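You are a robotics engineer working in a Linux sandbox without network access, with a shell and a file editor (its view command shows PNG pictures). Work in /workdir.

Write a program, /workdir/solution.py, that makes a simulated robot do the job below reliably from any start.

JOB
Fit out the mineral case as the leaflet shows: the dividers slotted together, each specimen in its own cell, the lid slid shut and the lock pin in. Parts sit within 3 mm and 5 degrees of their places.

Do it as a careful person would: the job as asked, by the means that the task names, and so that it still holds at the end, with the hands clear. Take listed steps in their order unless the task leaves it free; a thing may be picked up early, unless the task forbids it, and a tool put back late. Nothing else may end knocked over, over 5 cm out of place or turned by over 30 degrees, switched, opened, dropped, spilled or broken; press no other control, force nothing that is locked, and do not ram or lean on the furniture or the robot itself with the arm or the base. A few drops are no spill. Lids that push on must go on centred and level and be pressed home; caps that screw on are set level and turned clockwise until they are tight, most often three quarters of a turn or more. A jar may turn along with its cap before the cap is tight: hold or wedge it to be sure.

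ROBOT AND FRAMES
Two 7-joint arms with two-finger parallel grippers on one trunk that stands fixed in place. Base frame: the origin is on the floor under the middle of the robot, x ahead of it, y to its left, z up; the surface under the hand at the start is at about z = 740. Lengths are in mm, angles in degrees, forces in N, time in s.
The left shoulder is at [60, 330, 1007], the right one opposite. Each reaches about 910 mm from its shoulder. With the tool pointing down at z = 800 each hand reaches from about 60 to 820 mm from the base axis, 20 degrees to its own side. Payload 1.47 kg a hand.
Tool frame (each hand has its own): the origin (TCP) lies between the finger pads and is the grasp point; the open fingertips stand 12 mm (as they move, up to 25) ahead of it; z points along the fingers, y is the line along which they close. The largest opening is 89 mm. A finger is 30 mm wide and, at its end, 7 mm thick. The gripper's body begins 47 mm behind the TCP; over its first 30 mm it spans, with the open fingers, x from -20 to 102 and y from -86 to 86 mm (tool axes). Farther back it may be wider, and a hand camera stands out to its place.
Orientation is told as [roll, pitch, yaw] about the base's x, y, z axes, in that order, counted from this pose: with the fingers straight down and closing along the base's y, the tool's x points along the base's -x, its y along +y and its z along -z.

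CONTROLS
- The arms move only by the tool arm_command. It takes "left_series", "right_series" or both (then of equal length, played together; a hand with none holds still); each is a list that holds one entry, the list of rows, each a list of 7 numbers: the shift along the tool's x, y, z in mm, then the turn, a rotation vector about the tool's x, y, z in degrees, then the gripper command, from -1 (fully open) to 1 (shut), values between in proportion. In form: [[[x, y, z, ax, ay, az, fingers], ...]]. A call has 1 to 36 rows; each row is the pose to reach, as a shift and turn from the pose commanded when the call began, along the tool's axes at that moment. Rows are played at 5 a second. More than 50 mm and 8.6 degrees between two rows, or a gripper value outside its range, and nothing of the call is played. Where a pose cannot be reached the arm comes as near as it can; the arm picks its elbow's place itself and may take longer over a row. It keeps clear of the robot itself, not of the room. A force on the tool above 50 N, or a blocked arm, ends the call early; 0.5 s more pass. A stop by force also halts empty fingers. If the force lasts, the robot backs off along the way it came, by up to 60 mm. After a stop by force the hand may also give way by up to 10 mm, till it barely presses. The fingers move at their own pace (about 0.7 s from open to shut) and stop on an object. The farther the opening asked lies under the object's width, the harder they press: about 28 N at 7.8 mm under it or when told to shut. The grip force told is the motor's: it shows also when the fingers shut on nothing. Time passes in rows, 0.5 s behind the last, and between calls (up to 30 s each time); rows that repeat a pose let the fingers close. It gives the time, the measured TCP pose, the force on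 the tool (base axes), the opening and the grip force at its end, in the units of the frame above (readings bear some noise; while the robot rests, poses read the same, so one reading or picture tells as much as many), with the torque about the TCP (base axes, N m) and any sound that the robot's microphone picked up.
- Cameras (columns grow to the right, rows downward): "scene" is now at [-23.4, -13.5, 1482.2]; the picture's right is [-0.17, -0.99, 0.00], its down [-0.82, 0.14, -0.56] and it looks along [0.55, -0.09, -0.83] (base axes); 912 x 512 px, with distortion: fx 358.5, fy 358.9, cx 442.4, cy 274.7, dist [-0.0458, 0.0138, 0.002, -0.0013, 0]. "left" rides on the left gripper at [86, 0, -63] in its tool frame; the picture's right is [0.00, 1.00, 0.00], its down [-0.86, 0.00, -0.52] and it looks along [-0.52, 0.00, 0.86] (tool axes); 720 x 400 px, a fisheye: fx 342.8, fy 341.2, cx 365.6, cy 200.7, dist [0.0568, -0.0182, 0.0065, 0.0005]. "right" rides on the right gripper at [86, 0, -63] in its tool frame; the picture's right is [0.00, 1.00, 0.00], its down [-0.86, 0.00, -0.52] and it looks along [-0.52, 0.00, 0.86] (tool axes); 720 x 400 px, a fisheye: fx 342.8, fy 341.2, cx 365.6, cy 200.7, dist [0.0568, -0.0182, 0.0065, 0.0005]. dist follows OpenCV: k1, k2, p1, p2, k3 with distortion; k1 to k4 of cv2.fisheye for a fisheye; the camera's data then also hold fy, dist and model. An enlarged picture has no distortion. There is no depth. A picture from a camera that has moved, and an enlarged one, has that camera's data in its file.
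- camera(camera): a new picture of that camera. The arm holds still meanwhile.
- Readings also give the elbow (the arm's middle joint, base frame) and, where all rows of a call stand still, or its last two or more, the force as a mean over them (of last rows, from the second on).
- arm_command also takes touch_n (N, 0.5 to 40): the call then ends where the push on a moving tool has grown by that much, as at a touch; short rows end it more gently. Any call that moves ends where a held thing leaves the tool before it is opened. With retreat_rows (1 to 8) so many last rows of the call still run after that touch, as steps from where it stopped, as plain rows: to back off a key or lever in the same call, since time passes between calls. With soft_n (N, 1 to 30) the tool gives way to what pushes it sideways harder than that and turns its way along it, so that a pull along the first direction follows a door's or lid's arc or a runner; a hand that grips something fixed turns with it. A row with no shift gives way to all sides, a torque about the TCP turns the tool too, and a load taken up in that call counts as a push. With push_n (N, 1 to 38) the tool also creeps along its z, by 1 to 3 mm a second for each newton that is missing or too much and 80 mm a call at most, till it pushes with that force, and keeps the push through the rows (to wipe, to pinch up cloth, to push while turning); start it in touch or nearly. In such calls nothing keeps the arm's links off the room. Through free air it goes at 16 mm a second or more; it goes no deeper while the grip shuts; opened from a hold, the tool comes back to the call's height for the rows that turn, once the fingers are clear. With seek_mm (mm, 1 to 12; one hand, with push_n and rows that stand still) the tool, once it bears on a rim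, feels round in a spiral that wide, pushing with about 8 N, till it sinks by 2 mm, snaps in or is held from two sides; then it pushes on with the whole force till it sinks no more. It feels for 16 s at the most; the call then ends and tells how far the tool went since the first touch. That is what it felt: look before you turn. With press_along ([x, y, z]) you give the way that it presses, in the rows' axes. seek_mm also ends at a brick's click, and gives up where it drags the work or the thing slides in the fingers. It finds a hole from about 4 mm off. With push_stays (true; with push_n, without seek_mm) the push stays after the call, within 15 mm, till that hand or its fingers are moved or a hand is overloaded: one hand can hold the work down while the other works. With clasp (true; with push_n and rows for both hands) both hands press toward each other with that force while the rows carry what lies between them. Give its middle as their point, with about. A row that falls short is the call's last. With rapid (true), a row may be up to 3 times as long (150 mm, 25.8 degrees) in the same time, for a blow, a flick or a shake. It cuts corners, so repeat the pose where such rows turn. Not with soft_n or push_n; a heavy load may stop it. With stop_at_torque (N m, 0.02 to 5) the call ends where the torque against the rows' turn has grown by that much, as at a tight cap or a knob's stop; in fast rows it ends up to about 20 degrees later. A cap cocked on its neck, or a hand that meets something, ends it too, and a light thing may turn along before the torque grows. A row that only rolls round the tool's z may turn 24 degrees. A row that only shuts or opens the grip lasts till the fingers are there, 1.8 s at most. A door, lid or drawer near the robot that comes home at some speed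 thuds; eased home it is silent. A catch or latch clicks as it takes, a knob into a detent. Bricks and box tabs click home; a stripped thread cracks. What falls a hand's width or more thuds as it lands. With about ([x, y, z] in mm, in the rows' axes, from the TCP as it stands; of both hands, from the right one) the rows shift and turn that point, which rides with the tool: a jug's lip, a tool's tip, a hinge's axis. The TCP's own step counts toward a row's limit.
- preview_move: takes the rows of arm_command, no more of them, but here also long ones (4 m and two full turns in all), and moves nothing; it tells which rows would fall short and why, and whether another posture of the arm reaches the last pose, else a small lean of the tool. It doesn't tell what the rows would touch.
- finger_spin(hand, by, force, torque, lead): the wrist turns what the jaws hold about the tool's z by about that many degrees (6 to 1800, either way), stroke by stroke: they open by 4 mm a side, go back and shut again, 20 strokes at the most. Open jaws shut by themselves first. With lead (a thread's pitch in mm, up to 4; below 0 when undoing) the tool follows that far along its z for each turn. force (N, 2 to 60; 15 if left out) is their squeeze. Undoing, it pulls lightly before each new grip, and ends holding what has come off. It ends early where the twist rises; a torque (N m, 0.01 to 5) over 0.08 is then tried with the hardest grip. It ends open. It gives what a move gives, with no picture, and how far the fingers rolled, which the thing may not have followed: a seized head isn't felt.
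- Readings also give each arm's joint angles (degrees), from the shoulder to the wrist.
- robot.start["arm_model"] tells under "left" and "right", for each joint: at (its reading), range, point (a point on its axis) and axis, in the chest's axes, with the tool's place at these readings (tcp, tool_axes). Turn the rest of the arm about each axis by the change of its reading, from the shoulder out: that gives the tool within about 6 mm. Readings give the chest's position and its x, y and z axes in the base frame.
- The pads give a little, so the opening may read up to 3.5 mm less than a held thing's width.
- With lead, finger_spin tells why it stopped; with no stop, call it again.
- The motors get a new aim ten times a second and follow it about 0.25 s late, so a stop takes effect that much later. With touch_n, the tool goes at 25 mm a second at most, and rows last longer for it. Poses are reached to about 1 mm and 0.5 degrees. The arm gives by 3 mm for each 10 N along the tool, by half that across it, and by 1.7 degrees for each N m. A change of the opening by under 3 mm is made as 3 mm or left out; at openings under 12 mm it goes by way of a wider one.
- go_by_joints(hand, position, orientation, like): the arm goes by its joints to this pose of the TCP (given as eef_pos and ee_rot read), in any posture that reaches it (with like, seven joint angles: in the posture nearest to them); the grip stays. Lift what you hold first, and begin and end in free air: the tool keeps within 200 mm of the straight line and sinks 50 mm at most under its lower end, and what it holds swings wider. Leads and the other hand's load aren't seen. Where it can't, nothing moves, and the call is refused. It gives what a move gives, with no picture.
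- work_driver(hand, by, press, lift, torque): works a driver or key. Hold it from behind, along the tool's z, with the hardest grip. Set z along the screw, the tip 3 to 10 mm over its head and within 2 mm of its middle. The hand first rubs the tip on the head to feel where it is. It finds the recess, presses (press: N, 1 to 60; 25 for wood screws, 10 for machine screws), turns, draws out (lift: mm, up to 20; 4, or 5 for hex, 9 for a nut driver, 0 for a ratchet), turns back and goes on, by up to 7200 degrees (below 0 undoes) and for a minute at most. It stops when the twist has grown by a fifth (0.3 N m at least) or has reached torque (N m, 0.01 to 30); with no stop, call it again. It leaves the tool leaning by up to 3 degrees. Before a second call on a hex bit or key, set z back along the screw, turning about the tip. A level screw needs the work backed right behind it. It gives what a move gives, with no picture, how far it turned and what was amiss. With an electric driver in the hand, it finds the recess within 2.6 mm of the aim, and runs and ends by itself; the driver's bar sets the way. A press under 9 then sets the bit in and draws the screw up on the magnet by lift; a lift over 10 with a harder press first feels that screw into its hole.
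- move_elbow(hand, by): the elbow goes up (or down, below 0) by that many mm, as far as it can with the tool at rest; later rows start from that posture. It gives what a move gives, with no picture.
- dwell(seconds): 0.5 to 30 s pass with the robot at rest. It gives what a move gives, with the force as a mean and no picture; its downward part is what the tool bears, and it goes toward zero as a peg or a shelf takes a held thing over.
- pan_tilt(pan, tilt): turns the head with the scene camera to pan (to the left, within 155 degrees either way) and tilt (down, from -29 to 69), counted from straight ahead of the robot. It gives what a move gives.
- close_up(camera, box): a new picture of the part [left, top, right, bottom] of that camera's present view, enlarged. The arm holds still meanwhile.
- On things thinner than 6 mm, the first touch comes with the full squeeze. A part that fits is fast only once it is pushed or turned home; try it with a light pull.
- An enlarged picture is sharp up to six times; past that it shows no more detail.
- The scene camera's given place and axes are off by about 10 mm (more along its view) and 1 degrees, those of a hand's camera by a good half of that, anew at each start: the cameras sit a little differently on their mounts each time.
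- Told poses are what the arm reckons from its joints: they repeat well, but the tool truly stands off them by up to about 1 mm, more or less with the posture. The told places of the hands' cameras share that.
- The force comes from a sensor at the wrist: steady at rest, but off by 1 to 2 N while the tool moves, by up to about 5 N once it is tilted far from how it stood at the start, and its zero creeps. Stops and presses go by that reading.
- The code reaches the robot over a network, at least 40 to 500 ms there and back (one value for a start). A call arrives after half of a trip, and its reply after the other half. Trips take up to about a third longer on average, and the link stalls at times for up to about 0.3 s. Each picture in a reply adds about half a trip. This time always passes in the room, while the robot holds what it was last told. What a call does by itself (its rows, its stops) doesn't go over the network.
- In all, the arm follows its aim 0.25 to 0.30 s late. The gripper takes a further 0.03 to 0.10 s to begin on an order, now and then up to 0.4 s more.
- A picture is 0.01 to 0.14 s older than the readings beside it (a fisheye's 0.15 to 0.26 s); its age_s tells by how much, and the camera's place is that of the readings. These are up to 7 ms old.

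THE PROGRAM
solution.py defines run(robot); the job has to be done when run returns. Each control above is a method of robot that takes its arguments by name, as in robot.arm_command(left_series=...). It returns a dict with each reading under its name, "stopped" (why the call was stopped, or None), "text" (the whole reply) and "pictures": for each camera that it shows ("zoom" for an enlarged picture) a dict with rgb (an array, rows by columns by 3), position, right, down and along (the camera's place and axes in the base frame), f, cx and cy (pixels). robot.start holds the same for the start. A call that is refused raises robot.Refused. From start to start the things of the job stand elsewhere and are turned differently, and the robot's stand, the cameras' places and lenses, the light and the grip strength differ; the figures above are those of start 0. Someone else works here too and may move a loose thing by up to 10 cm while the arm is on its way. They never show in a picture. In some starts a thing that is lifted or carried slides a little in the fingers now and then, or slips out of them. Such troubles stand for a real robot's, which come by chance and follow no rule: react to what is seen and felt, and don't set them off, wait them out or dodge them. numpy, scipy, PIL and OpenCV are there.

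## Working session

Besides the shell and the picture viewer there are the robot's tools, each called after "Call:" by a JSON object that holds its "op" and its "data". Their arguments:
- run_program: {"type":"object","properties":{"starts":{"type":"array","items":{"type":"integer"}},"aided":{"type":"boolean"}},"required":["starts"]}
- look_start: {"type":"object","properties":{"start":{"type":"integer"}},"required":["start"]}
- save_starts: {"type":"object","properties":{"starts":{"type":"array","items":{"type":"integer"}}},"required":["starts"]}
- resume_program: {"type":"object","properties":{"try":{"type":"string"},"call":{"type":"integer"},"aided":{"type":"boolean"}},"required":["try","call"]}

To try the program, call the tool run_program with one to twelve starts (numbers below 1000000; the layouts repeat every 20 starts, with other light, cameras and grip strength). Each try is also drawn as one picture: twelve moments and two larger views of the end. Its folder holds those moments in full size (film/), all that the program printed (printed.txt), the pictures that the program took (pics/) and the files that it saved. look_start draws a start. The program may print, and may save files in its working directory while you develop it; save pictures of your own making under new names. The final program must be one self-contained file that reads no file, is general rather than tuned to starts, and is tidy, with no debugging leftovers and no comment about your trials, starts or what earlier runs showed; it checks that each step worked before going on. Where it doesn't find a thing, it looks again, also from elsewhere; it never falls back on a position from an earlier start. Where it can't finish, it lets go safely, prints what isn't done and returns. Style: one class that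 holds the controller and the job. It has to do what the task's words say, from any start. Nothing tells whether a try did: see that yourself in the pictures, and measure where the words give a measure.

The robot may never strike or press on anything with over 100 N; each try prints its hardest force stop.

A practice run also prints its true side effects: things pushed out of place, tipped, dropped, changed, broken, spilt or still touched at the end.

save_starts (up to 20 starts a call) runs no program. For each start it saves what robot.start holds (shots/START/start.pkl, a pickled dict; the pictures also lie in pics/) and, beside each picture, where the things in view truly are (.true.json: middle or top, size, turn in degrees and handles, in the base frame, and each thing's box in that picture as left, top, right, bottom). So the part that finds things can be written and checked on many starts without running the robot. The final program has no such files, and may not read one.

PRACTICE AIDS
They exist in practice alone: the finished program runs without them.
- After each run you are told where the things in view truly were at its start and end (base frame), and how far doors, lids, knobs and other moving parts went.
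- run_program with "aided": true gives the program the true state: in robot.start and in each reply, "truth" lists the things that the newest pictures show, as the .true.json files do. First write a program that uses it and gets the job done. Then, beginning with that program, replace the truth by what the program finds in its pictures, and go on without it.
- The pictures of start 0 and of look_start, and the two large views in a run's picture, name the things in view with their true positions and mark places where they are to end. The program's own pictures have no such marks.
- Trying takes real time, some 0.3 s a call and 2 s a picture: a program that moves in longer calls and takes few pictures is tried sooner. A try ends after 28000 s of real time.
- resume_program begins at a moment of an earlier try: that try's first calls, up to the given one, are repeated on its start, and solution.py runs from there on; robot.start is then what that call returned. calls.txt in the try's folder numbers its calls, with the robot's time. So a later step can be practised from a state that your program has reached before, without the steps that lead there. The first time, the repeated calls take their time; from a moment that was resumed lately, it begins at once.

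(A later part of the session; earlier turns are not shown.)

```bash
cd /workdir && cat src/60_table.py src/70_case.py
```

```text
    # ---------------------------------------------------------------- the map of the table

    def map_table(self):
        """Marks all that is not bare felt, and measures the distances to the cards that stand behind."""
        points = self.lattice(np.eye(4), MAP_X, MAP_Y, TABLE)
        rgb = cv2.GaussianBlur(self.sample(self.look("scene"), points)[0], (0, 0), 0.8) + 10.0
        middle = (abs(points[..., 0] - 540.0) < 110.0) & (abs(points[..., 1]) < 350.0)
        tone = np.log(rgb / np.median(rgb[middle], 0))
        hue = tone - tone.mean(-1, keepdims=True)
        other = ndimage.binary_opening((norm(hue, axis=-1) > 0.13) | (tone.mean(-1) > 0.5), np.ones((2, 2)))
        patches, _ = ndimage.label(ndimage.binary_opening(~other, np.ones((3, 3))))
        self.occupied = ~np.isin(patches, patches[middle & (patches > 0)])
        if self.loose.get("lid"):
            self.occupied |= self.area(self.loose["lid"][0], 130.0, 94.0)
        pale = ndimage.binary_fill_holes((tone[..., 2] > 0.6) & (points[..., 0] > 560.0) | (points[..., 0] > 990.0))
        self.to_cards = 5.0 * ndimage.distance_transform_edt(~ndimage.binary_opening(pale, np.ones((15, 15))))

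    def area(self, pose, half_x, half_y):
        """The map's cells within a rectangle about this pose."""
        local = self.lattice(inv(pose), MAP_X, MAP_Y)
        return (abs(local[..., 0]) < half_x) & (abs(local[..., 1]) < half_y)

    @staticmethod
    def map_at(layer, points):
        rows, columns = (np.clip(np.round((points[..., k] - axis[0]) / 5.0).astype(int), 0, len(axis) - 1)
                         for k, axis in ((1, MAP_Y), (0, MAP_X)))
        return layer[rows, columns]

    def clear_of_cards(self, points, margin):
        """The cards lean back, so a point may lie the farther behind their feet the higher it is."""
        return self.map_at(self.to_cards, points - np.outer(points[:, 2] - TABLE, (CARD_SLOPE, 0, 0))).min() > margin

    def specimen_areas(self):
        return {name: self.area(poses[0], 33.0, 33.0) for name, poses in self.loose.items() if name in CELLS and poses}

    def free_spots(self, near, room, taken=False):
        """Spots of bare felt with that much room round them; the near and roomy ones come first."""
        blocked = np.any([self.occupied | taken | self.area(self.case, 130.0, 100.0), *self.specimen_areas().values()], 0)
        clearance = 5.0 * ndimage.distance_transform_edt(np.pad(~blocked, 1))[1:-1:3, 1:-1:3]
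        points = self.lattice(np.eye(4), MAP_X, MAP_Y, TABLE)[::3, ::3][clearance > room]
        cost = norm(points[:, :2] - near[:2], axis=1) - 4.0 * np.minimum(clearance[clearance > room], room + 25.0)
        return points[np.argsort(cost)]

    # ---------------------------------------------------------------- finding the parts

    def table_views(self):
        self.park()
        return [self.look("scene", corners((x - 190, x + 190), (y - 270, y + 270), TABLE))
                for x in (380, 680) for y in (320, -90, -500)]

    def survey(self):
        """Finds the case and all loose parts with the scene camera."""
        views = self.table_views()
        fit = self.find(self.case_model(), views, self.case, 130.0, np.arange(-30, 31, 2), 2.0)
        if norm(step_of(inv(self.case) @ fit.pose)) > 4.0:
            self.case = fit.pose
        left = [kind for number, (kind, _) in enumerate(DIVIDER_SEATS) if number not in self.seated]
        whole = flat(540.0, -100.0, TABLE, 0.0), (330.0, 680.0)
        self.loose = {name: self.spot(name, views, *whole) for name in {*left, "pin", *["lid"] * (not self.lid_on)}}
        self.map_table()
        self.loose.update(self.spot_specimens(views, *whole))

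    def beside_case(self, pose, margin):
        x, y, _ = abs(apply(inv(self.case), pose[:3, 3]))
        return x > 122.5 + margin or y > 92.0 + margin

    def spot(self, name, views, frame, span):
        """Places where a part seems to lie, the likeliest first."""
        if name in CELLS:
            return self.spot_specimens(views, frame, span).get(name, [])
        model = self.models[name]
        if name == "lid":
            found = self.search(model, views, frame, span, np.arange(0, 360, 2), 2.5, 8, 60.0)
            return [it.pose for it in found if self.beside_case(it.pose, 40.0) and it.match > 0.5][:2]
        frame = frame @ shift(0, 0, 7.0)
        if name == "pin":
            found = self.search(model, views, frame, span, np.arange(0, 360, 10), 1.5, 12, 40.0)
            return [it.pose for it in found if self.beside_case(it.pose, 0.0) and it.match > 0.35][:3]
        found = self.search(model, views, frame, span, np.arange(0, 180, 1.5), 1.5, 8, 20.0)
        return [it.pose for it in found if self.beside_case(it.pose, 10.0) and it.match > 0.45][:4]

    def spot_specimens(self, views, frame, span):
        """Finds specimens by their square bases and names them by their colours."""
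        model, names = self.models["specimen"], [name for name in CELLS if name not in self.filled]
        if not names:
            return {}
        found = self.search(model, views, frame, span, np.arange(0, 90, 6), 1.5, 24, 55.0)
        poses = [self.track(model, it.pose, views).pose for it in found if it.match > 0.6
                 and self.beside_case(it.pose, 15.0) and self.map_at(self.to_cards, it.pose[:3, 3]) > 0.0]
        unlike = np.array([self.unlikeness(self.colour(views, pose), names) for pose in poses]).reshape(-1, len(names))
        return {names[column]: [self.label_to_front(views, poses[row], 1.15)]
                for row, column in zip(*linear_sum_assignment(np.minimum(unlike, 6.0))) if unlike[row, column] < 6.0}

    def colour(self, views, pose):
        """A specimen's colour against that of its own base, which cancels the light's."""
        def values(points):
            return np.concatenate([rgb[shown] for rgb, shown in (self.sample(view, points) for view in views)] + [np.ones((1, 3))])

        across = np.linspace(-7.0, 7.0, 8)
        mineral = values(np.vstack([self.lattice(pose, across, across, z) for z in (10, 14, 18)]))
        base = values(np.vstack([self.lattice(pose @ rot("z", turn), np.linspace(-20, 20, 15), [20.0], 4.0)
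                                 for turn in (0, 90, 180, 270)]))
        return np.log((np.median(mineral, 0) + 10.0) / (np.percentile(base, 65, axis=0) + 10.0))

    @staticmethod
    def unlikeness(colour, names):
        off = np.array([colour - COLOURS[name] for name in names])
        return np.hypot(norm(off - off.mean(1, keepdims=True), axis=1) / 0.12, off.mean(1) / 0.3)

    def label_to_front(self, views, pose, threshold):
        """Turns a specimen's pose so that the side with the print is its front. If no side
        shows print above the threshold, the label lies behind the mineral."""
        sides, prints = [pose @ rot("z", turn) for turn in (0, 90, 180, 270)], []
        strip = self.lattice(np.eye(4), np.arange(-16.0, 16.1, 0.5), np.arange(-21.5, -17.9, 0.5), 4.0)
        for side in sides:
            contrasts, seen = [], 0.0
            for view in views:
                tone, shown = self.sample(view, apply(side, strip), view.tone.mean(-1))
                shown &= ~self.hidden(strip.reshape(-1, 3), apply(inv(side), self.eye(view)[:3, 3]),
                                      [(-14, 14, -13, 15, 4, 28)]).reshape(shown.shape)
                seen = max(seen, shown.mean())
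                if shown.mean() > 0.4:
                    contrasts.append(100.0 * np.median((abs(tone[:, 2:] - tone[:, :-2]) / tone[:, 1:-1])[shown[:, 1:-1]]))
            prints.append(max(contrasts, default=threshold - 0.3 * seen))
        return sides[int(np.argmax(prints))]

    def candidates(self, name):
        """Where to look for a part: where it was seen, where a new survey sees it, and where
        the hands' cameras see it from above."""
        yield from list(self.loose.get(name, []))
        self.survey()
        yield from list(self.loose.get(name, []))
        behind = self.case[:2, 3] + (150.0, 0.0)
        for x, y in [behind] + [(x, y) for y in (-550, -200, 100, 380) for x in (420, 640)]:
            for hand in SHOULDER if y < 0 else reversed(SHOULDER):
                if (pose := self.viewpoint(hand, (x, y, TABLE), 220.0)) is not None:
                    self.go(hand, pose, FULL_GAP)
                    yield from self.spot(name, [self.look(hand)], flat(x - 30.0, y, TABLE, 0.0), (170.0, 260.0))[:1]
                    break

    def inspect(self, hand, name, pose):
        """A part's exact pose from a close-up, or None if it is not about there."""
        model = self.models["specimen" if name in CELLS else name]
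        view = self.look(hand, np.vstack([apply(shift(*offset) @ pose, model.points)
                                          for offset in corners((-15, 15), (-15, 15))]))
        if name in DIVIDER_LENGTH:
            fit = self.find(model, [view], pose, (25.0, 14.0), np.arange(-3, 3.1, 1), 1.0, spread=FLAT_ON_TABLE)
        elif name == "lid":
            fit = self.find(model, [view], pose, 25.0, np.arange(-4, 4.1, 1), 1.5, spread=FLAT_ON_TABLE)
        else:
            fit = self.find(model, [view], pose, 22.0, np.arange(-20, 21, 4), 1.0, spread=FLAT_ON_TABLE)
        if fit.score < 0.7:
            return None
        return self.label_to_front([view], fit.pose, 1.5) if name in CELLS else fit.pose

    def approach(self, name, plan, opening, distance):
        """Brings a hand over a part. plan names the hand and the grip for a pose of the part."""
        for pose in self.candidates(name):
            for _ in range(3):
                if (choice := plan(pose)) is None:
                    break
                hand, grip = choice
                self.go(hand, pose @ grip @ shift(0, 0, -distance), opening)
                expected, pose = pose, self.inspect(hand, name, pose)
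                if pose is None:
                    break
                if norm(step_of(inv(expected) @ pose)) < 15.0:
                    others = [other for other in self.loose.get(name, []) if norm((other - pose)[:2, 3]) > 20.0]
                    self.loose[name] = [pose] + others
                    return hand, grip, pose
        raise RuntimeError("it is nowhere to be seen within reach")

    # ---------------------------------------------------------------- the case

    def prepare(self):
        """Finds the case, calibrates all three cameras on it and surveys the table."""
        for hand in reversed(SHOULDER):
            self.go_by_joints(hand, *PARKED[hand])
        self.active = None
        self.robot.pan_tilt(pan=-6.0, tilt=54.0)
        self.lens["scene"] = self.robot.camera(camera="scene")["pictures"]["scene"]
        model = self.case_model()
        found = self.search(model, self.table_views(), flat(520.0, -100.0, TABLE, 0.0), (300.0, 500.0),
                            np.arange(0, 180, 2), 2.5, 3, 120.0)
        for candidate in found:
            self.case = candidate.pose
            if self.calibrate("right") or self.calibrate("right"):
                break
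        else:
            raise RuntimeError("the case is nowhere to be seen")
        self.require(self.calibrate("left") or self.calibrate("left"), "the left camera does not see the case")
        self.park()
        view = self.look("scene", apply(self.case, CASE_OUTLINE), 30.0)
        fit = self.find(model, [view], self.case, 50.0, np.arange(-3, 3.1, 1), 2.0, 6, NEARLY_LEVEL)
        self.require(fit.score > 0.5, "the scene camera does not see the case")
        self.adjust_camera("scene", model, self.case, [(view, fit.pose)], (0, 0, 0, 0, 0, 0), (10, 10, 15, 1, 1, 1, 0.3))
        self.survey()

    def calibrate(self, hand):
        """Looks at the case from five sides and corrects the hand's camera so that they agree."""
        self.use(hand)
        model, case, sightings = self.case_model(), self.case, []
        for distance, turn, side in ((200, 0, -60), (200, 0, 60), (160, 80, 0), (160, -80, 0), (130, 0, 0)):
            if (pose := self.viewpoint(hand, case[:3, 3], distance, turn, side)) is None:
                continue
            self.go(hand, pose, FULL_GAP)
            view = self.look(hand, apply(case, 1.2 * CASE_OUTLINE + (0, 0, RIM)))
            fit = max((self.find(model, [view], case @ rot("z", end), 35.0 if sightings else 110.0,
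                                 np.arange(-4, 4.1, 1), 1.5, 4, NEARLY_LEVEL) for end in ((0,) if sightings else (0, 180))),
                      key=lambda fit: fit.score)
            if fit.score > 0.6:
                case = flat(*fit.pose[:2, 3], TABLE, yaw_of(fit.pose))
                sightings.append((view, fit.pose))
            elif not sightings:
                return False
        if len(sightings) < 4:
            return False
        self.case = self.adjust_camera(hand, model, case, sightings, (30, 30, 0, 0, 0, 5), (6, 6, 6, 1, 1, 1, 1))
        if all(self.track(model, self.case, [view], (0.3, 0.3, 0.3, 0, 0, 0), 1.0).score > 0.55 for view, _ in sightings):
            return True
        self.correction[hand] = np.zeros(7)
        return False

    def refit_case(self, view):
        """Follows a small shift of the case. Tells whether the view shows it there."""
        fit = self.track(self.case_model(), self.case, [view], FLAT_ON_TABLE, 2.5)
        if fit.score > 0.5:
            self.case = flat(*fit.pose[:2, 3], TABLE, yaw_of(fit.pose))
        return fit.score > 0.5

    def locate_case(self, hand):
        """Looks from high up for a case that has been shifted."""
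        pose = self.viewpoint(hand, self.case[:3, 3], 210.0)
        self.require(pose is not None, "the case is out of sight")
        self.go(hand, pose)
        fit = self.find(self.case_model(), [self.look(hand)], self.case, 120.0, np.arange(-30, 31, 2), 2.0)
        self.require(fit.score > 0.5, "the case is not where it was")
        self.case = fit.pose

    def bring_case(self, suitable):
        """Slides the case over the felt, if need be, till it stands where suitable(case, spare) holds."""
        for _ in range(8):
            if suitable(self.case, 0.0):
                return
            self.survey()
            path = self.plan_slide(suitable)
            swept = np.any([self.area(pose, 135.0, 105.0) for pose in path[2:]], 0)
            in_the_way = [name for name, area in self.specimen_areas().items()
                          if (area & swept & ~self.area(self.case, 140.0, 110.0)).any()]
            for name in in_the_way:
                self.relay(name, *self.approach(name, lambda pose: self.choose(SPECIMEN_GRIPS, [pose]), 46.0, 65.0), swept)
            self.slide_case(path)
        raise RuntimeError("the case could not be brought within reach")

    def plan_slide(self, suitable):
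        """The cheapest path to a suitable pose, in steps of 10 mm and 6 degrees. It keeps to bare
        felt, but at a price it crosses specimens, which can be moved, and the strip that the case hides."""
        own = self.area(self.case, 140.0, 110.0)
        eye = np.array(self.lens["scene"]["position"])
        shadow = shift(*(self.case[:2, 3] - eye[:2]) * RIM / (eye[2] - TABLE - RIM), 0.0) @ self.case
        doubtful = np.any([self.area(shadow, 148.0, 115.0) & (self.to_cards > 50.0), *self.specimen_areas().values()], 0)
        fixed = self.occupied & ~own & ~ndimage.binary_dilation(doubtful, iterations=2)
        turns, steps = np.arange(-180.0, 181.0, 6.0), np.arange(-300.0, 301.0, 10.0)
        places = self.lattice(shift(*self.case[:3, 3]), steps, steps)
        reach = np.arange(-170.0, 171.0, 5.0)
        cost = []
        for turn in turns:
            local = self.lattice(rot("z", -yaw_of(self.case) - turn), reach, reach)
            footprint = ((abs(local[..., 0]) < 132.0) & (abs(local[..., 1]) < 101.0)).astype(np.float32)
            blocked, hindered = (self.map_at(cv2.filter2D(layer.astype(np.float32), -1, footprint), places) > 0.5
                                 for layer in (fixed, doubtful & ~own))
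            cost.append(1.0 + 10.0 * hindered + 1e4 * blocked)
        cost = np.array(cost)
        index = np.arange(cost.size).reshape(cost.shape)
        first, second = (np.concatenate([np.delete(index, end, axis).ravel() for axis in range(3)]) for end in (-1, 0))
        graph = csr_matrix((cost.flat[first] + cost.flat[second], (first, second)), (cost.size, cost.size))
        distance, before = csgraph.dijkstra(graph, False, cost.size // 2, True, limit=5e3)

        def state(node):
            turn, row, column = np.unravel_index(node, cost.shape)
            return np.r_[places[row, column], yaw_of(self.case) + turns[turn]]

        goals = index[::2, ::2, ::2][np.isfinite(distance).reshape(cost.shape)[::2, ::2, ::2]]
        nodes = [next((node for node in goals[np.argsort(distance[goals])] if suitable(flat(*state(node)), 15.0)), None)]
        self.require(nodes[0] is not None, "there is no room to slide the case to")
        while before[nodes[0]] >= 0:
            nodes.insert(0, before[nodes[0]])
        states = np.pad([state(node) for node in nodes], ((1, 1), (0, 0)), "edge")
        return [flat(*smooth) for smooth in ndimage.uniform_filter1d(states, 3, 0, mode="nearest")]

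    def slide_case(self, path):
        """Pinches a wall and takes the case along the path for as long as that grip can follow."""
        def steps(option):
            hand, grip = option
            return next((k for k, pose in enumerate(path) if not self.usable(hand, pose @ grip, 3.0)), len(path))

        hand, grip = max(((hand, grip) for hand in SHOULDER for grip in WALL_GRIPS), key=steps)
        path = path[:steps((hand, grip))]
        self.require(len(path) > 2, "no wall of the case is within reach")
        self.go(hand, self.case @ grip @ shift(0, 0, -70), 25.0)
        view = self.look(hand)
        fit = self.find(self.case_model(), [view], self.case, 10.0, (-2, -1, 0, 1, 2), 1.0)
        self.require(fit.score > 0.5, "the case is not where it was")
        self.grasp(hand, fit.pose @ grip, (4.0, 13.0), 25.0)
        self.load = None
        arrived = self.move(hand, *(pose @ grip for pose in path), stride=7.0, turn=3.0)
        self.case = self.aim[hand] @ inv(grip)
        self.case = flat(*self.case[:2, 3], TABLE, yaw_of(self.case))
        self.release(hand, 25.0)
        self.locate_case(hand)
        self.require(arrived, "the case stuck on its way")

    def fillable(self, case, spare):
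        """Whether the right hand reaches all cells."""
        return all(self.choose(SQUARE_GRIPS, [case @ cell], ["right"], spare) for cell in CELLS.values())

    def lid_way(self, case):
        return [case @ shift(x, 0.0, LEDGE) for x in (240.0, 120.0, 0.0)]

    def closable(self, case, spare):
        """Whether a hand can take the lid from where it lies and slide it in, and the pin can follow."""
        outline = apply(case, corners((122.5, 240.0, 365.0), (-86, 86), LEDGE))
        front = MAP_X[np.argmin(self.occupied.all(0))]
        return (outline[:, 0].min() > front - 60.0 + spare and self.clear_of_cards(outline, 20.0 + spare)
                and any(self.can_lean(hand, case @ PIN_SEAT, spare) for hand in SHOULDER)
                and any(self.choose([grip], self.loose["lid"][:1], [hand])
                        and self.choose([grip], self.lid_way(case), [hand], spare)
                        for grip in LID_GRIPS for hand in SHOULDER))

    def align(self, hand, seat, held, height, measure):
        """Carries the load to that height over its seat in the case and finds both again.
        measure(view, pose) tells the load's true pose. Returns its pose in the tool's frame."""
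        for _ in range(3):
            self.carry(hand, shift(0, 0, height) @ self.case @ seat @ inv(held))
            self.rest()
            view = self.look(hand, apply(self.aim[hand], [(92, 0, 11), (-50, 0, 11), (20, 80, 40), (20, -80, 40)]), 0.0)
            if self.refit_case(view):
                return inv(view.tool) @ measure(view, view.tool @ held)
            self.locate_case(hand)
        raise RuntimeError("the case is not to be seen under the hand")
```

```bash
cd /workdir && cat src/80_job.py lab.py off.py mon.py
```

```text
    # ---------------------------------------------------------------- dividers

    def seat_divider(self, number):
        self.bring_case(self.fillable)
        kind, seat = DIVIDER_SEATS[number]
        half, grip = DIVIDER_LENGTH[kind] / 2.0, DIVIDER_GRIP[kind]

        def better_end(pose):
            return min((np.eye(4), rot("z", 180.0)), key=lambda end: abs(self.roll("right", pose @ end @ grip)))

        def measure(view, pose):
            near_end = self.edge_model([((-half, 1.2, 0), (-half, -1.2, 0), 0.2)], [], channel=(0, 1, 0))
            return self.track(near_end, pose, [view], (10, 0, 0, 0, 0, 0), 5.0).pose

        hand, chosen, pose = self.approach(
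            kind, lambda pose: self.choose([better_end(pose) @ grip], [pose], ["right"]), 18.0, 110.0)
        self.grasp(hand, pose @ chosen, (1.0, 6.0), 14.0)
        self.lift(hand)
        self.loose[kind].pop(0)
        seat, held = seat @ better_end(self.case @ seat), inv(grip)
        for _ in range(3):
            held = self.align(hand, seat @ shift(6, 0, 0), held, 52.0, measure)
            goal = self.case @ seat @ inv(held)
            self.move(hand, shift(0, 0, 48) @ goal)
            above = self.feel(hand, shift(0, 0, -4) @ goal, 6.0, 3.0) - 4.0
            if 1.0 < above < 14.0:
                above = self.feel(hand, shift(0, 0, -8) @ goal, 20.0) - 8.0
            if above < 1.0:
                self.release(hand, 14.0)
                self.seated.append(number)
                return
        raise RuntimeError("it does not go into its slots")

    # ---------------------------------------------------------------- specimens

    def place_specimen(self, name):
        self.bring_case(self.fillable)

        def direct(pose):
            return self.choose(SQUARE_GRIPS, [pose, self.case @ CELLS[name]], ["right"]) or self.choose(
                SQUARE_GRIPS, [pose, self.case @ CELLS[name]], ["left"])

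        def plan(pose):
            return direct(pose) or self.choose(SPECIMEN_GRIPS, [pose])

        for _ in range(3):
            hand, grip, pose = self.approach(name, plan, 46.0, 65.0)
            if tilt_of(grip) < 1.0 and abs(grip[1, 1]) > 0.9 and self.usable(hand, self.case @ CELLS[name] @ grip):
                break
            self.relay(name, hand, grip, pose)
        else:
            raise RuntimeError("no hand reaches both it and its cell")
        held = self.pick_specimen(name, hand, grip, pose)
        for _ in range(3):
            held = self.align(hand, CELLS[name], held, 52.0, self.held_specimen)
            goal = self.case @ CELLS[name] @ inv(held)
            self.move(hand, shift(0, 0, 49) @ goal)
            self.feel(hand, shift(0, 0, 25) @ goal, 4.0, 4.0)
            if self.feel(hand, shift(0, 0, 15) @ goal, 3.0, 1.5) < 1.5 and self.feel(hand, shift(0, 0, -1.5) @ goal, 4.0) < 6.0:
                self.release(hand, self.gap(hand) + 5.0, 75.0)
                self.filled.append(name)
                del self.loose[name]
                self.refit_case(self.look(hand))
                return
        raise RuntimeError("it does not go into its cell")

    def pick_specimen(self, name, hand, grip, pose):
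        """Lifts a specimen and returns its pose in the tool's frame."""
        self.grasp(hand, pose @ grip, (14.0, 36.0), 46.0)
        self.lift(hand, 15.0)
        self.rest()
        expected = self.aim[hand] @ inv(grip)
        view = self.look(hand, apply(expected, corners((-32, 32), (-32, 32))))
        return inv(view.tool) @ self.held_specimen(view, view.tool @ inv(grip))

    def held_specimen(self, view, pose):
        model = self.models["specimen"]
        fit = self.track(model, pose, [view], (5, 5, 1, 0, 0, 10), 2.0)
        if fit.score < 0.85:
            fit = max(fit, self.find(model, [view], pose, 7.0, np.arange(-15, 16, 3), 1.0, 3, (5, 5, 3, 0, 0, 10)),
                      key=lambda fit: fit.score)
        return fit.pose

    def relay(self, name, hand, grip, pose, taken=False):
        """Moves a specimen to a free spot from which the right hand can take it to its cell."""
        cell = self.case @ CELLS[name]
        upright = [option for option in SQUARE_GRIPS if self.usable("right", cell @ option)] or SQUARE_GRIPS
        places = (flat(*spot, yaw_of(pose) + turn)
                  for spot in self.free_spots((pose[:3, 3] + cell[:3, 3]) / 2.0, 48.0, taken)
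                  for turn in (0, 30, -30, 60, -60, 90, -90, 135, -135, 180))
        place = next((place for place in places if self.usable(hand, place @ grip, 10.0)
                      and self.choose(upright, [place], ["right"], 40.0)), None)
        self.require(place is not None, "there is no free spot to pass it on")
        self.grasp(hand, pose @ grip, (14.0, 40.0), 46.0)
        self.lift(hand)
        self.set_down(hand, place @ grip)
        self.loose[name] = [place]

    # ---------------------------------------------------------------- lid and pin

    def slide_lid(self):
        self.approach("lid", lambda pose: self.choose(LID_GRIPS, [pose]), 36.0, 150.0)
        self.bring_case(self.closable)
        hand, grip, pose = self.approach(
            "lid", lambda pose: self.choose(LID_GRIPS, [pose, *self.lid_way(self.case)]), 36.0, 150.0)
        self.grasp(hand, pose @ grip, (11.0, 19.0), 36.0)
        self.lift(hand)
        self.loose["lid"] = []

        def nose_at(x, z, dip):
            return self.case @ shift(x, 0, LEDGE + z) @ rot("y", -dip) @ shift(-LID_NOSE, 0, 0) @ grip

        ready = nose_at(117.0, 25.0, 1.5)
        if abs(self.roll(hand, ready) - self.roll(hand, self.aim[hand])) > 40.0:
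            for end in (self.aim[hand], ready):
                self.carry(hand, flat(420.0, SHOULDER[hand][1], CRUISE, 180.0 - self.roll(hand, end) - yaw_of(grip))
                           @ shift(*-grip[:3, 3]) @ grip)
        self.carry(hand, ready)
        self.look(hand)
        self.look("scene", apply(self.case, corners((60, 200), (-110, 110), LEDGE)))
        self.move(hand, nose_at(117.0, 8.0, 1.5), stride=6.0)
        self.require(self.feel(hand, nose_at(117.0, -3.0, 1.5), 6.0, 3.0) < 5.0, "the lid does not come down on the wall")
        for x, z, dip in ((107, -3, 1.5), (97, -2, 1.2), (80, -1, 0.8), (50, 0, 0.4), (20, 0.3, 0.1), (-100, 0.4, 0)):
            self.require(self.feel(hand, nose_at(x, z, dip), 6.0, 4.0) < 3.0, "the lid jams in its grooves")
        self.load = None
        self.lid_on = True
        self.feel(hand, nose_at(LID_NOSE - 3.0, 0.4, 0.0), 8.0)
        self.release(hand, 36.0)

    def can_lean(self, hand, pin, spare=0.0):
        """Whether the hand can take the leaning grip on the pin, with the lean across its forearm."""
        pose = pin @ LEANING_PIN_GRIP
        return self.usable(hand, pose, spare) and 45.0 + spare < abs(self.roll(hand, pose)) < 135.0 - spare

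    def insert_pin(self):
        """The pin lies flat and has to end upright, so it is gripped with the tool leaning by about
        half a right angle, and put in with the tool leaning the other way."""
        self.survey()
        hand = next((hand for hand in SHOULDER if self.can_lean(hand, self.case @ PIN_SEAT)), None)
        self.require(hand, "the lock's hole is out of reach")
        seat = self.find_hole(hand)
        pose = self.lay_pin_ready(hand)
        goal = pose @ LEANING_PIN_GRIP
        self.go(hand, shift(0, 0, 60) @ goal, 32.0)
        self.move(hand, shift(0, 0, 12) @ goal)
        self.require(self.feel(hand, shift(0, 0, -8) @ goal, 3.0, 2.0) < 16.0, "the fingers met something beside the pin")
        self.move(hand, shift(0, 0, 1) @ self.aim[hand])
        self.shut(hand, (10.0, 16.0), 32.0)
        view = self.look(hand, apply(pose, corners((-30, 40), (-30, 30))))
        fit = self.track(self.models["pin"], pose, [view])
        self.require(fit.score > 0.5, "the pin is not seen in the fingers")
        held = inv(view.tool) @ fit.pose
        self.require(self.move(hand, shift(0, 0, 25) @ self.aim[hand], stride=7.0), "it was lost as it was lifted")
        self.carry(hand, shift(0, 0, PIN_SHAFT + 30.0) @ seat @ inv(held))
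        self.move(hand, shift(0, 0, PIN_SHAFT + 5.0) @ seat @ inv(held))
        self.rest()
        view = self.look(hand, apply(seat, corners((-45, 15), (-30, 30))))
        self.track(self.models["pin"], view.tool @ held, [view], (3, 2, 0, 0, 0, 3))
        self.require(self.feel(hand, shift(0, 0, 12) @ seat @ inv(held), 4.0, 2.0) < 8.0, "the pin does not find its hole")
        self.release(hand, 24.0)
        self.require(self.press_pin(hand, seat) < 1.5, "the pin does not go home")

    def find_hole(self, hand):
        """The pin's place in the lid's handle, from a close look at the shut lid."""
        lid = self.case @ shift(0, 0, LEDGE)
        choice = self.choose(grips(HOLE_X - 20.0, 0, 125.0, (180, 90, 270, 0)), [lid], [hand])
        self.require(choice, "the lock's hole is out of sight")
        self.go(hand, lid @ choice[1], 36.0)
        view = self.look(hand, apply(lid, corners((30, 135), (-95, 95), HANDLE_TOP)))
        fit = self.find(self.models["lid"], [view], lid, 15.0, (-2, -1, 0, 1, 2), 1.0, spread=FLAT_ON_TABLE)
        self.require(fit.score > 0.6, "the lid is not seen on the case")
        return fit.pose @ shift(0, 0, -LEDGE) @ PIN_SEAT

    def lay_pin_ready(self, hand):
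        """Lays the pin where that hand has room to take it with the leaning grip, unless it lies so."""
        def ready(pose, spare):
            behind = self.lattice(pose, np.arange(-180.0, -35.0, 10.0), np.arange(-70.0, 71.0, 10.0))
            return self.can_lean(hand, pose, spare) and not self.map_at(self.occupied, behind).any()

        def plan(pose):
            return self.choose(PIN_GRIPS, [pose], [hand]) or self.choose(PIN_GRIPS, [pose])

        for _ in range(3):
            taker, grip, pose = self.approach("pin", plan, 32.0, 75.0)
            if taker == hand and ready(pose, 0.0):
                return pose
            places = (flat(x, y, TABLE + 7.0, self.bearing(hand, shift(x, y, 0)) + turn)
                      for x, y, _ in self.free_spots(pose[:3, 3], 50.0) for turn in (-90, 90))
            place = next((place for place in places if ready(place, 25.0) and self.usable(taker, place @ grip, 10.0)
                          and self.choose(PIN_GRIPS, [place], [hand], 25.0)), None)
            self.require(place is not None, "there is no room to take the pin up")
            self.grasp(taker, pose @ grip, (10.0, 16.0), 32.0)
            self.lift(taker)
            self.set_down(taker, place @ grip)
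            self.loose["pin"] = [place]
        raise RuntimeError("the pin does not stay where it is laid")

    def press_pin(self, hand, seat):
        """Presses the pin's head with the shut fingers. Returns how far it then stands above its place."""
        lid = seat @ inv(PIN_SEAT)
        top = grips(HOLE_X, 0, LEDGE + HANDLE_TOP + PIN_HEAD + self.fingertip(0.0) - 25.0, (180, 90, 270, 0))
        choice = self.choose(top, [lid], [hand])
        self.require(choice, "the pin's head is out of reach")
        goal = lid @ choice[1]
        self.go(hand, shift(0, 0, 30) @ goal, 0.0)
        self.look(hand, apply(seat, corners((-45, 15), (-30, 30))))
        above = self.feel(hand, shift(0, 0, -6) @ goal, 6.0) - 6.0
        if above > 1.0:
            above = self.feel(hand, shift(0, 0, -12) @ goal, 30.0) - 12.0
        self.move(hand, shift(0, 0, 50) @ goal)
        self.look(hand, apply(seat, corners((-45, 15), (-30, 30))))
        return above

    # ---------------------------------------------------------------- the job

    def let_go(self):
        """Puts back what the working hand still holds, and draws the hand clear."""
        hand = self.active
        if hand is None:
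            return
        if self.load and self.gap(hand) > 1.5:
            try:
                self.set_down(hand, self.load.origin)
                return
            except RuntimeError as trouble:
                print(f"It could not be put back: {trouble}.")
        self.release(hand, max(self.grip[hand], self.gap(hand) + 8.0))

    def attempt(self, step, *arguments):
        """Does a step; after trouble it lets go, looks at the table anew and tries again."""
        for number in range(5):
            try:
                if number and step != self.prepare:
                    self.survey()
                step(*arguments)
                return True
            except (RuntimeError, self.robot.Refused) as trouble:
                print(f"{step.__name__}{arguments}: {trouble}.")
                self.let_go()
        return False

    def run(self):
        steps = [("finding the case", self.prepare)]
        steps += [(f"divider {number + 1}", self.seat_divider, number) for number in range(len(DIVIDER_SEATS))]
        steps += [(name, self.place_specimen, name) for name in CELLS]
        steps += [("the lid", self.slide_lid), ("the pin", self.insert_pin)]
        while steps and self.attempt(*steps[0][1:]):
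            steps.pop(0)
        self.park()
        print("Not done: " + ", ".join(step[0] for step in steps) if steps else "The case is fitted out and locked.")


def run(robot):
    MineralCaseJob(robot).run()
import sys,time,pickle,traceback,os,copy; sys.path.insert(0,'/workdir')
import main
from main import *
np.set_printoptions(suppress=True,precision=2,linewidth=200)
def ps(P): return 'None' if P is None else '(%.1f %.1f %.1f | yaw %.2f tilt %.1f)'%(*P[:3,3],yaw_of(P),tilt_of(P))
STATE=('correction','active','load','occupied','to_cards','case','loose','seated','filled','lid_on','grip')
class Tap:
    def __init__(s,robot): s.r=robot; s.n=0; s.f=open('log.txt','w',buffering=1); s.start=robot.start; s.Refused=robot.Refused; s.truth=robot.start.get('truth')
    def __getattr__(s,name):
        def call(**kw):
            s.n+=1; arg=' '.join('%s=%s'%(k.replace('_series',''),len(v[0]) if k.endswith('series') else (np.round(v,1).tolist() if isinstance(v,(list,float)) else v)) for k,v in kw.items() if k not in('orientation','like'))
            try: r=getattr(s.r,name)(**kw)
            except s.Refused as e: s.f.write(f'#{s.n} {name} {arg} REFUSED {e}\n'); raise
            s.truth=r.get('truth',s.truth)
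            h=kw.get('hand') or ('left' if 'left_series' in kw else 'right' if 'right_series' in kw else s.job.active or 'right')
            if name in('camera','close_up'): s.f.write(f'#{s.n} {name} {kw["camera"]}\n')
            elif h+'_eef_pos' in r:
                ex=[x for x in r['text'].split('\n') if not x.startswith(('left_','right_','chest','head','clock','right joints','left joints'))]
                s.f.write(f"#{s.n} t{r['clock']} {name.replace('arm_command','')} {arg} -> {r[h+'_eef_pos']} {r[h+'_ee_rot']} F{r[h+'_force']} gap {r[h+'_finger_gap']} q{np.round(r[h+'_joint angles']).astype(int).tolist()} {'STOP '+r['stopped'] if r['stopped'] else ''} {'EX '+str(ex) if ex else ''}\n")
            else: s.f.write(f"#{s.n} {name} {r['text'][:400]}\n")
            return r
        return call
class Lab(MineralCaseJob):
    def __init__(s,robot):
        if not robot.start.get('pictures',{}).keys()>={'scene','left','right'}: robot.start['pictures']={}
        super().__init__(Tap(robot)); s.robot.job=s; s.depth=0; s.skip=None; s.t0=time.time()
    def resume(s,run,call):
        st=pickle.load(open(f'/workdir/runs/{run}/state{call}.pkl','rb')); s.skip=st.pop('step'); vars(s).update(st); return s
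    def log(s,*a): s.robot.f.write('   '+' '.join(ps(x) if getattr(x,'shape',0)==(4,4) else str(x) for x in a)+'\n')
    def view_of(s,camera,picture):
        v=super().view_of(camera,picture); v.n=s.robot.n; return v
    def look(s,*a,**k):
        v=super().look(*a,**k)
        d={k:x for k,x in vars(v).items() if k not in('rgb','tone')}; d['jpg']=cv2.imencode('.jpg',v.rgb.astype(np.uint8)[...,::-1],[1,95,cv2.IMWRITE_JPEG_SAMPLING_FACTOR,cv2.IMWRITE_JPEG_SAMPLING_FACTOR_444])[1]
        d['state']={k:getattr(s,k) for k in('correction','case','seated','filled','lid_on','loose')}; d['truth']=s.robot.truth; d['by']=sys._getframe(1).f_code.co_name; d['step']=getattr(s,'step',None)
        with open('views.pkl','ab') as f: pickle.dump(d,f)
        return v
    def true(s,name): return [a for a in s.robot.truth or [] if name in a['name']]
    def fitlog(s,f,what,model,pose,a,k):
        by=sys._getframe(2).f_code.co_name; s.depth+=1
        try: r=f(*a,**k)
        finally: s.depth-=1
        if not s.depth and by not in('spot_specimens','<listcomp>'): s.log(what,by,ps(r.pose),'moved',step_of(inv(pose)@r.pose).round(1),'score %.2f/%d'%(r.score,r.seen))
        return r
    def track(s,model,pose,*a,**k): return s.fitlog(super().track,'track',model,pose,(model,pose,*a),k)
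    def find(s,model,views,frame,*a,**k): return s.fitlog(super().find,'find',model,frame,(model,views,frame,*a),k)
    def feel(s,*a,**k): r=super().feel(*a,**k); s.log('feel',sys._getframe(1).f_code.co_name,'left %.1f'%r); return r
    def adjust_camera(s,c,*a): r=super().adjust_camera(c,*a); s.log('camera',c,s.correction[c],r); return r
    def survey(s): super().survey(); s.log('SURVEY',s.case,{k:[p[:2,3].round().tolist() for p in v[:1]] for k,v in s.loose.items()})
    def require(s,c,msg):
        if not c: s.log('TROUBLE',msg)
        super().require(c,msg)
    def attempt(s,step,*a):
        s.step=(step.__name__,a)
        if s.skip and s.skip!=s.step: return True
        s.skip=None
        s.log('=====',step.__name__,a,'after call',s.robot.n,'real %.0f'%(time.time()-s.t0))
        pickle.dump({**{k:getattr(s,k) for k in STATE+('lens','aim')},'step':s.step},open(f'state{s.robot.n}.pkl','wb'))
        return super().attempt(step,*a)
    def run(s):
        try: super().run()
        except Exception: s.log(traceback.format_exc()); print(traceback.format_exc()[-400:]); return
        s.step=('end',()); s.look('scene',apply(s.case,1.2*CASE_OUTLINE)); c=s.true('case')
        if c:
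            C=flat(*c[0]['centre'][:2],TABLE,c[0]['yaw']); out=[]
            for a in s.robot.truth[1:]:
                n=a['name'].split()[0]; p=apply(inv(C),a['centre'])
                if n in CELLS: out.append('%s %s %d'%(n[:3],(p-CELLS[n][:3,3]).round().astype(int).tolist(),wrap(a['yaw']-c[0]['yaw'])))
                else: out.append('%s %s'%(n[0],p.round().astype(int).tolist()))
            s.log('END','; '.join(out))
def load_views(run):
    V={}
    with open(run+'/views.pkl','rb') as f:
        while True:
            try: d=pickle.load(f)
            except EOFError: break
            V[d['n']]=Lazy(**d)
    return V
class Lazy(SimpleNamespace):
    def __getattr__(v,k):
        if k not in('rgb','tone'): raise AttributeError(k)
        v.rgb=cv2.imdecode(v.jpg,1)[...,::-1].astype(np.float32); v.tone=cv2.GaussianBlur(np.sqrt(v.rgb+4.0),(0,0),0.9); return getattr(v,k)
from lab import *
from mon import mon
def job_for(start):
    return MineralCaseJob(SimpleNamespace(start=pickle.load(open(f'/workdir/shots/{start%20}/start.pkl','rb'))))
def views_of(J,run):
    V=[]
    for p in pickle.load(open(run+'/shots.pkl','rb')):
        v=J.view_of(p['cam'],p); v.tag=p.get('tag'); v.truth=p.get('truth'); v.obj=p.get('obj'); v.gap=p.get('gap'); V.append(v)
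    return V
def replay(run):
    import glob
    run=glob.glob(f'/workdir/runs/{run}')[0]
    J=job_for(int(run.split('start')[-1].split('_')[0])); return J,load_views(run)
def at(J,v):
    for k,x in v.state.items(): setattr(J,k,x)
    return v
def draw(J,v,items,im=None):
    im=v.rgb.astype(np.uint8).copy() if im is None else im
    for m,P in items:
        W=apply(P,m.points);uv=J.project(v,W);ok=J.shows(v,W,uv)&J.in_sight(m,apply(inv(P),J.eye(v)[:3,3]))
        for u in uv[ok]: cv2.circle(im,tuple((u*8).round().astype(int).tolist()),9,(0,255,255),-1,cv2.LINE_AA,3)
    return im
import sys,pickle,cv2,numpy as np
def mon(ims,cols,out='pics/a.png',w=None):
    h=max(i.shape[0] for i in ims); W=max(i.shape[1] for i in ims)
    ims=[np.pad(i,((0,h-i.shape[0]),(0,W-i.shape[1]),(0,0))) for i in ims]
    while len(ims)%cols: ims.append(np.zeros_like(ims[0]))
    M=np.vstack([np.hstack(ims[k:k+cols]) for k in range(0,len(ims),cols)])
    if w: M=cv2.resize(M,(w,int(M.shape[0]*w/M.shape[1])),interpolation=cv2.INTER_AREA)
    cv2.imwrite(out,M[...,::-1])
if __name__=='__main__':
    S=pickle.load(open(sys.argv[1]+'/shots.pkl','rb'))
    mon([S[int(k)]['rgb'] for k in sys.argv[2].split(',')],int(sys.argv[3]),w=int(sys.argv[4]) if len(sys.argv)>4 else None)
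```

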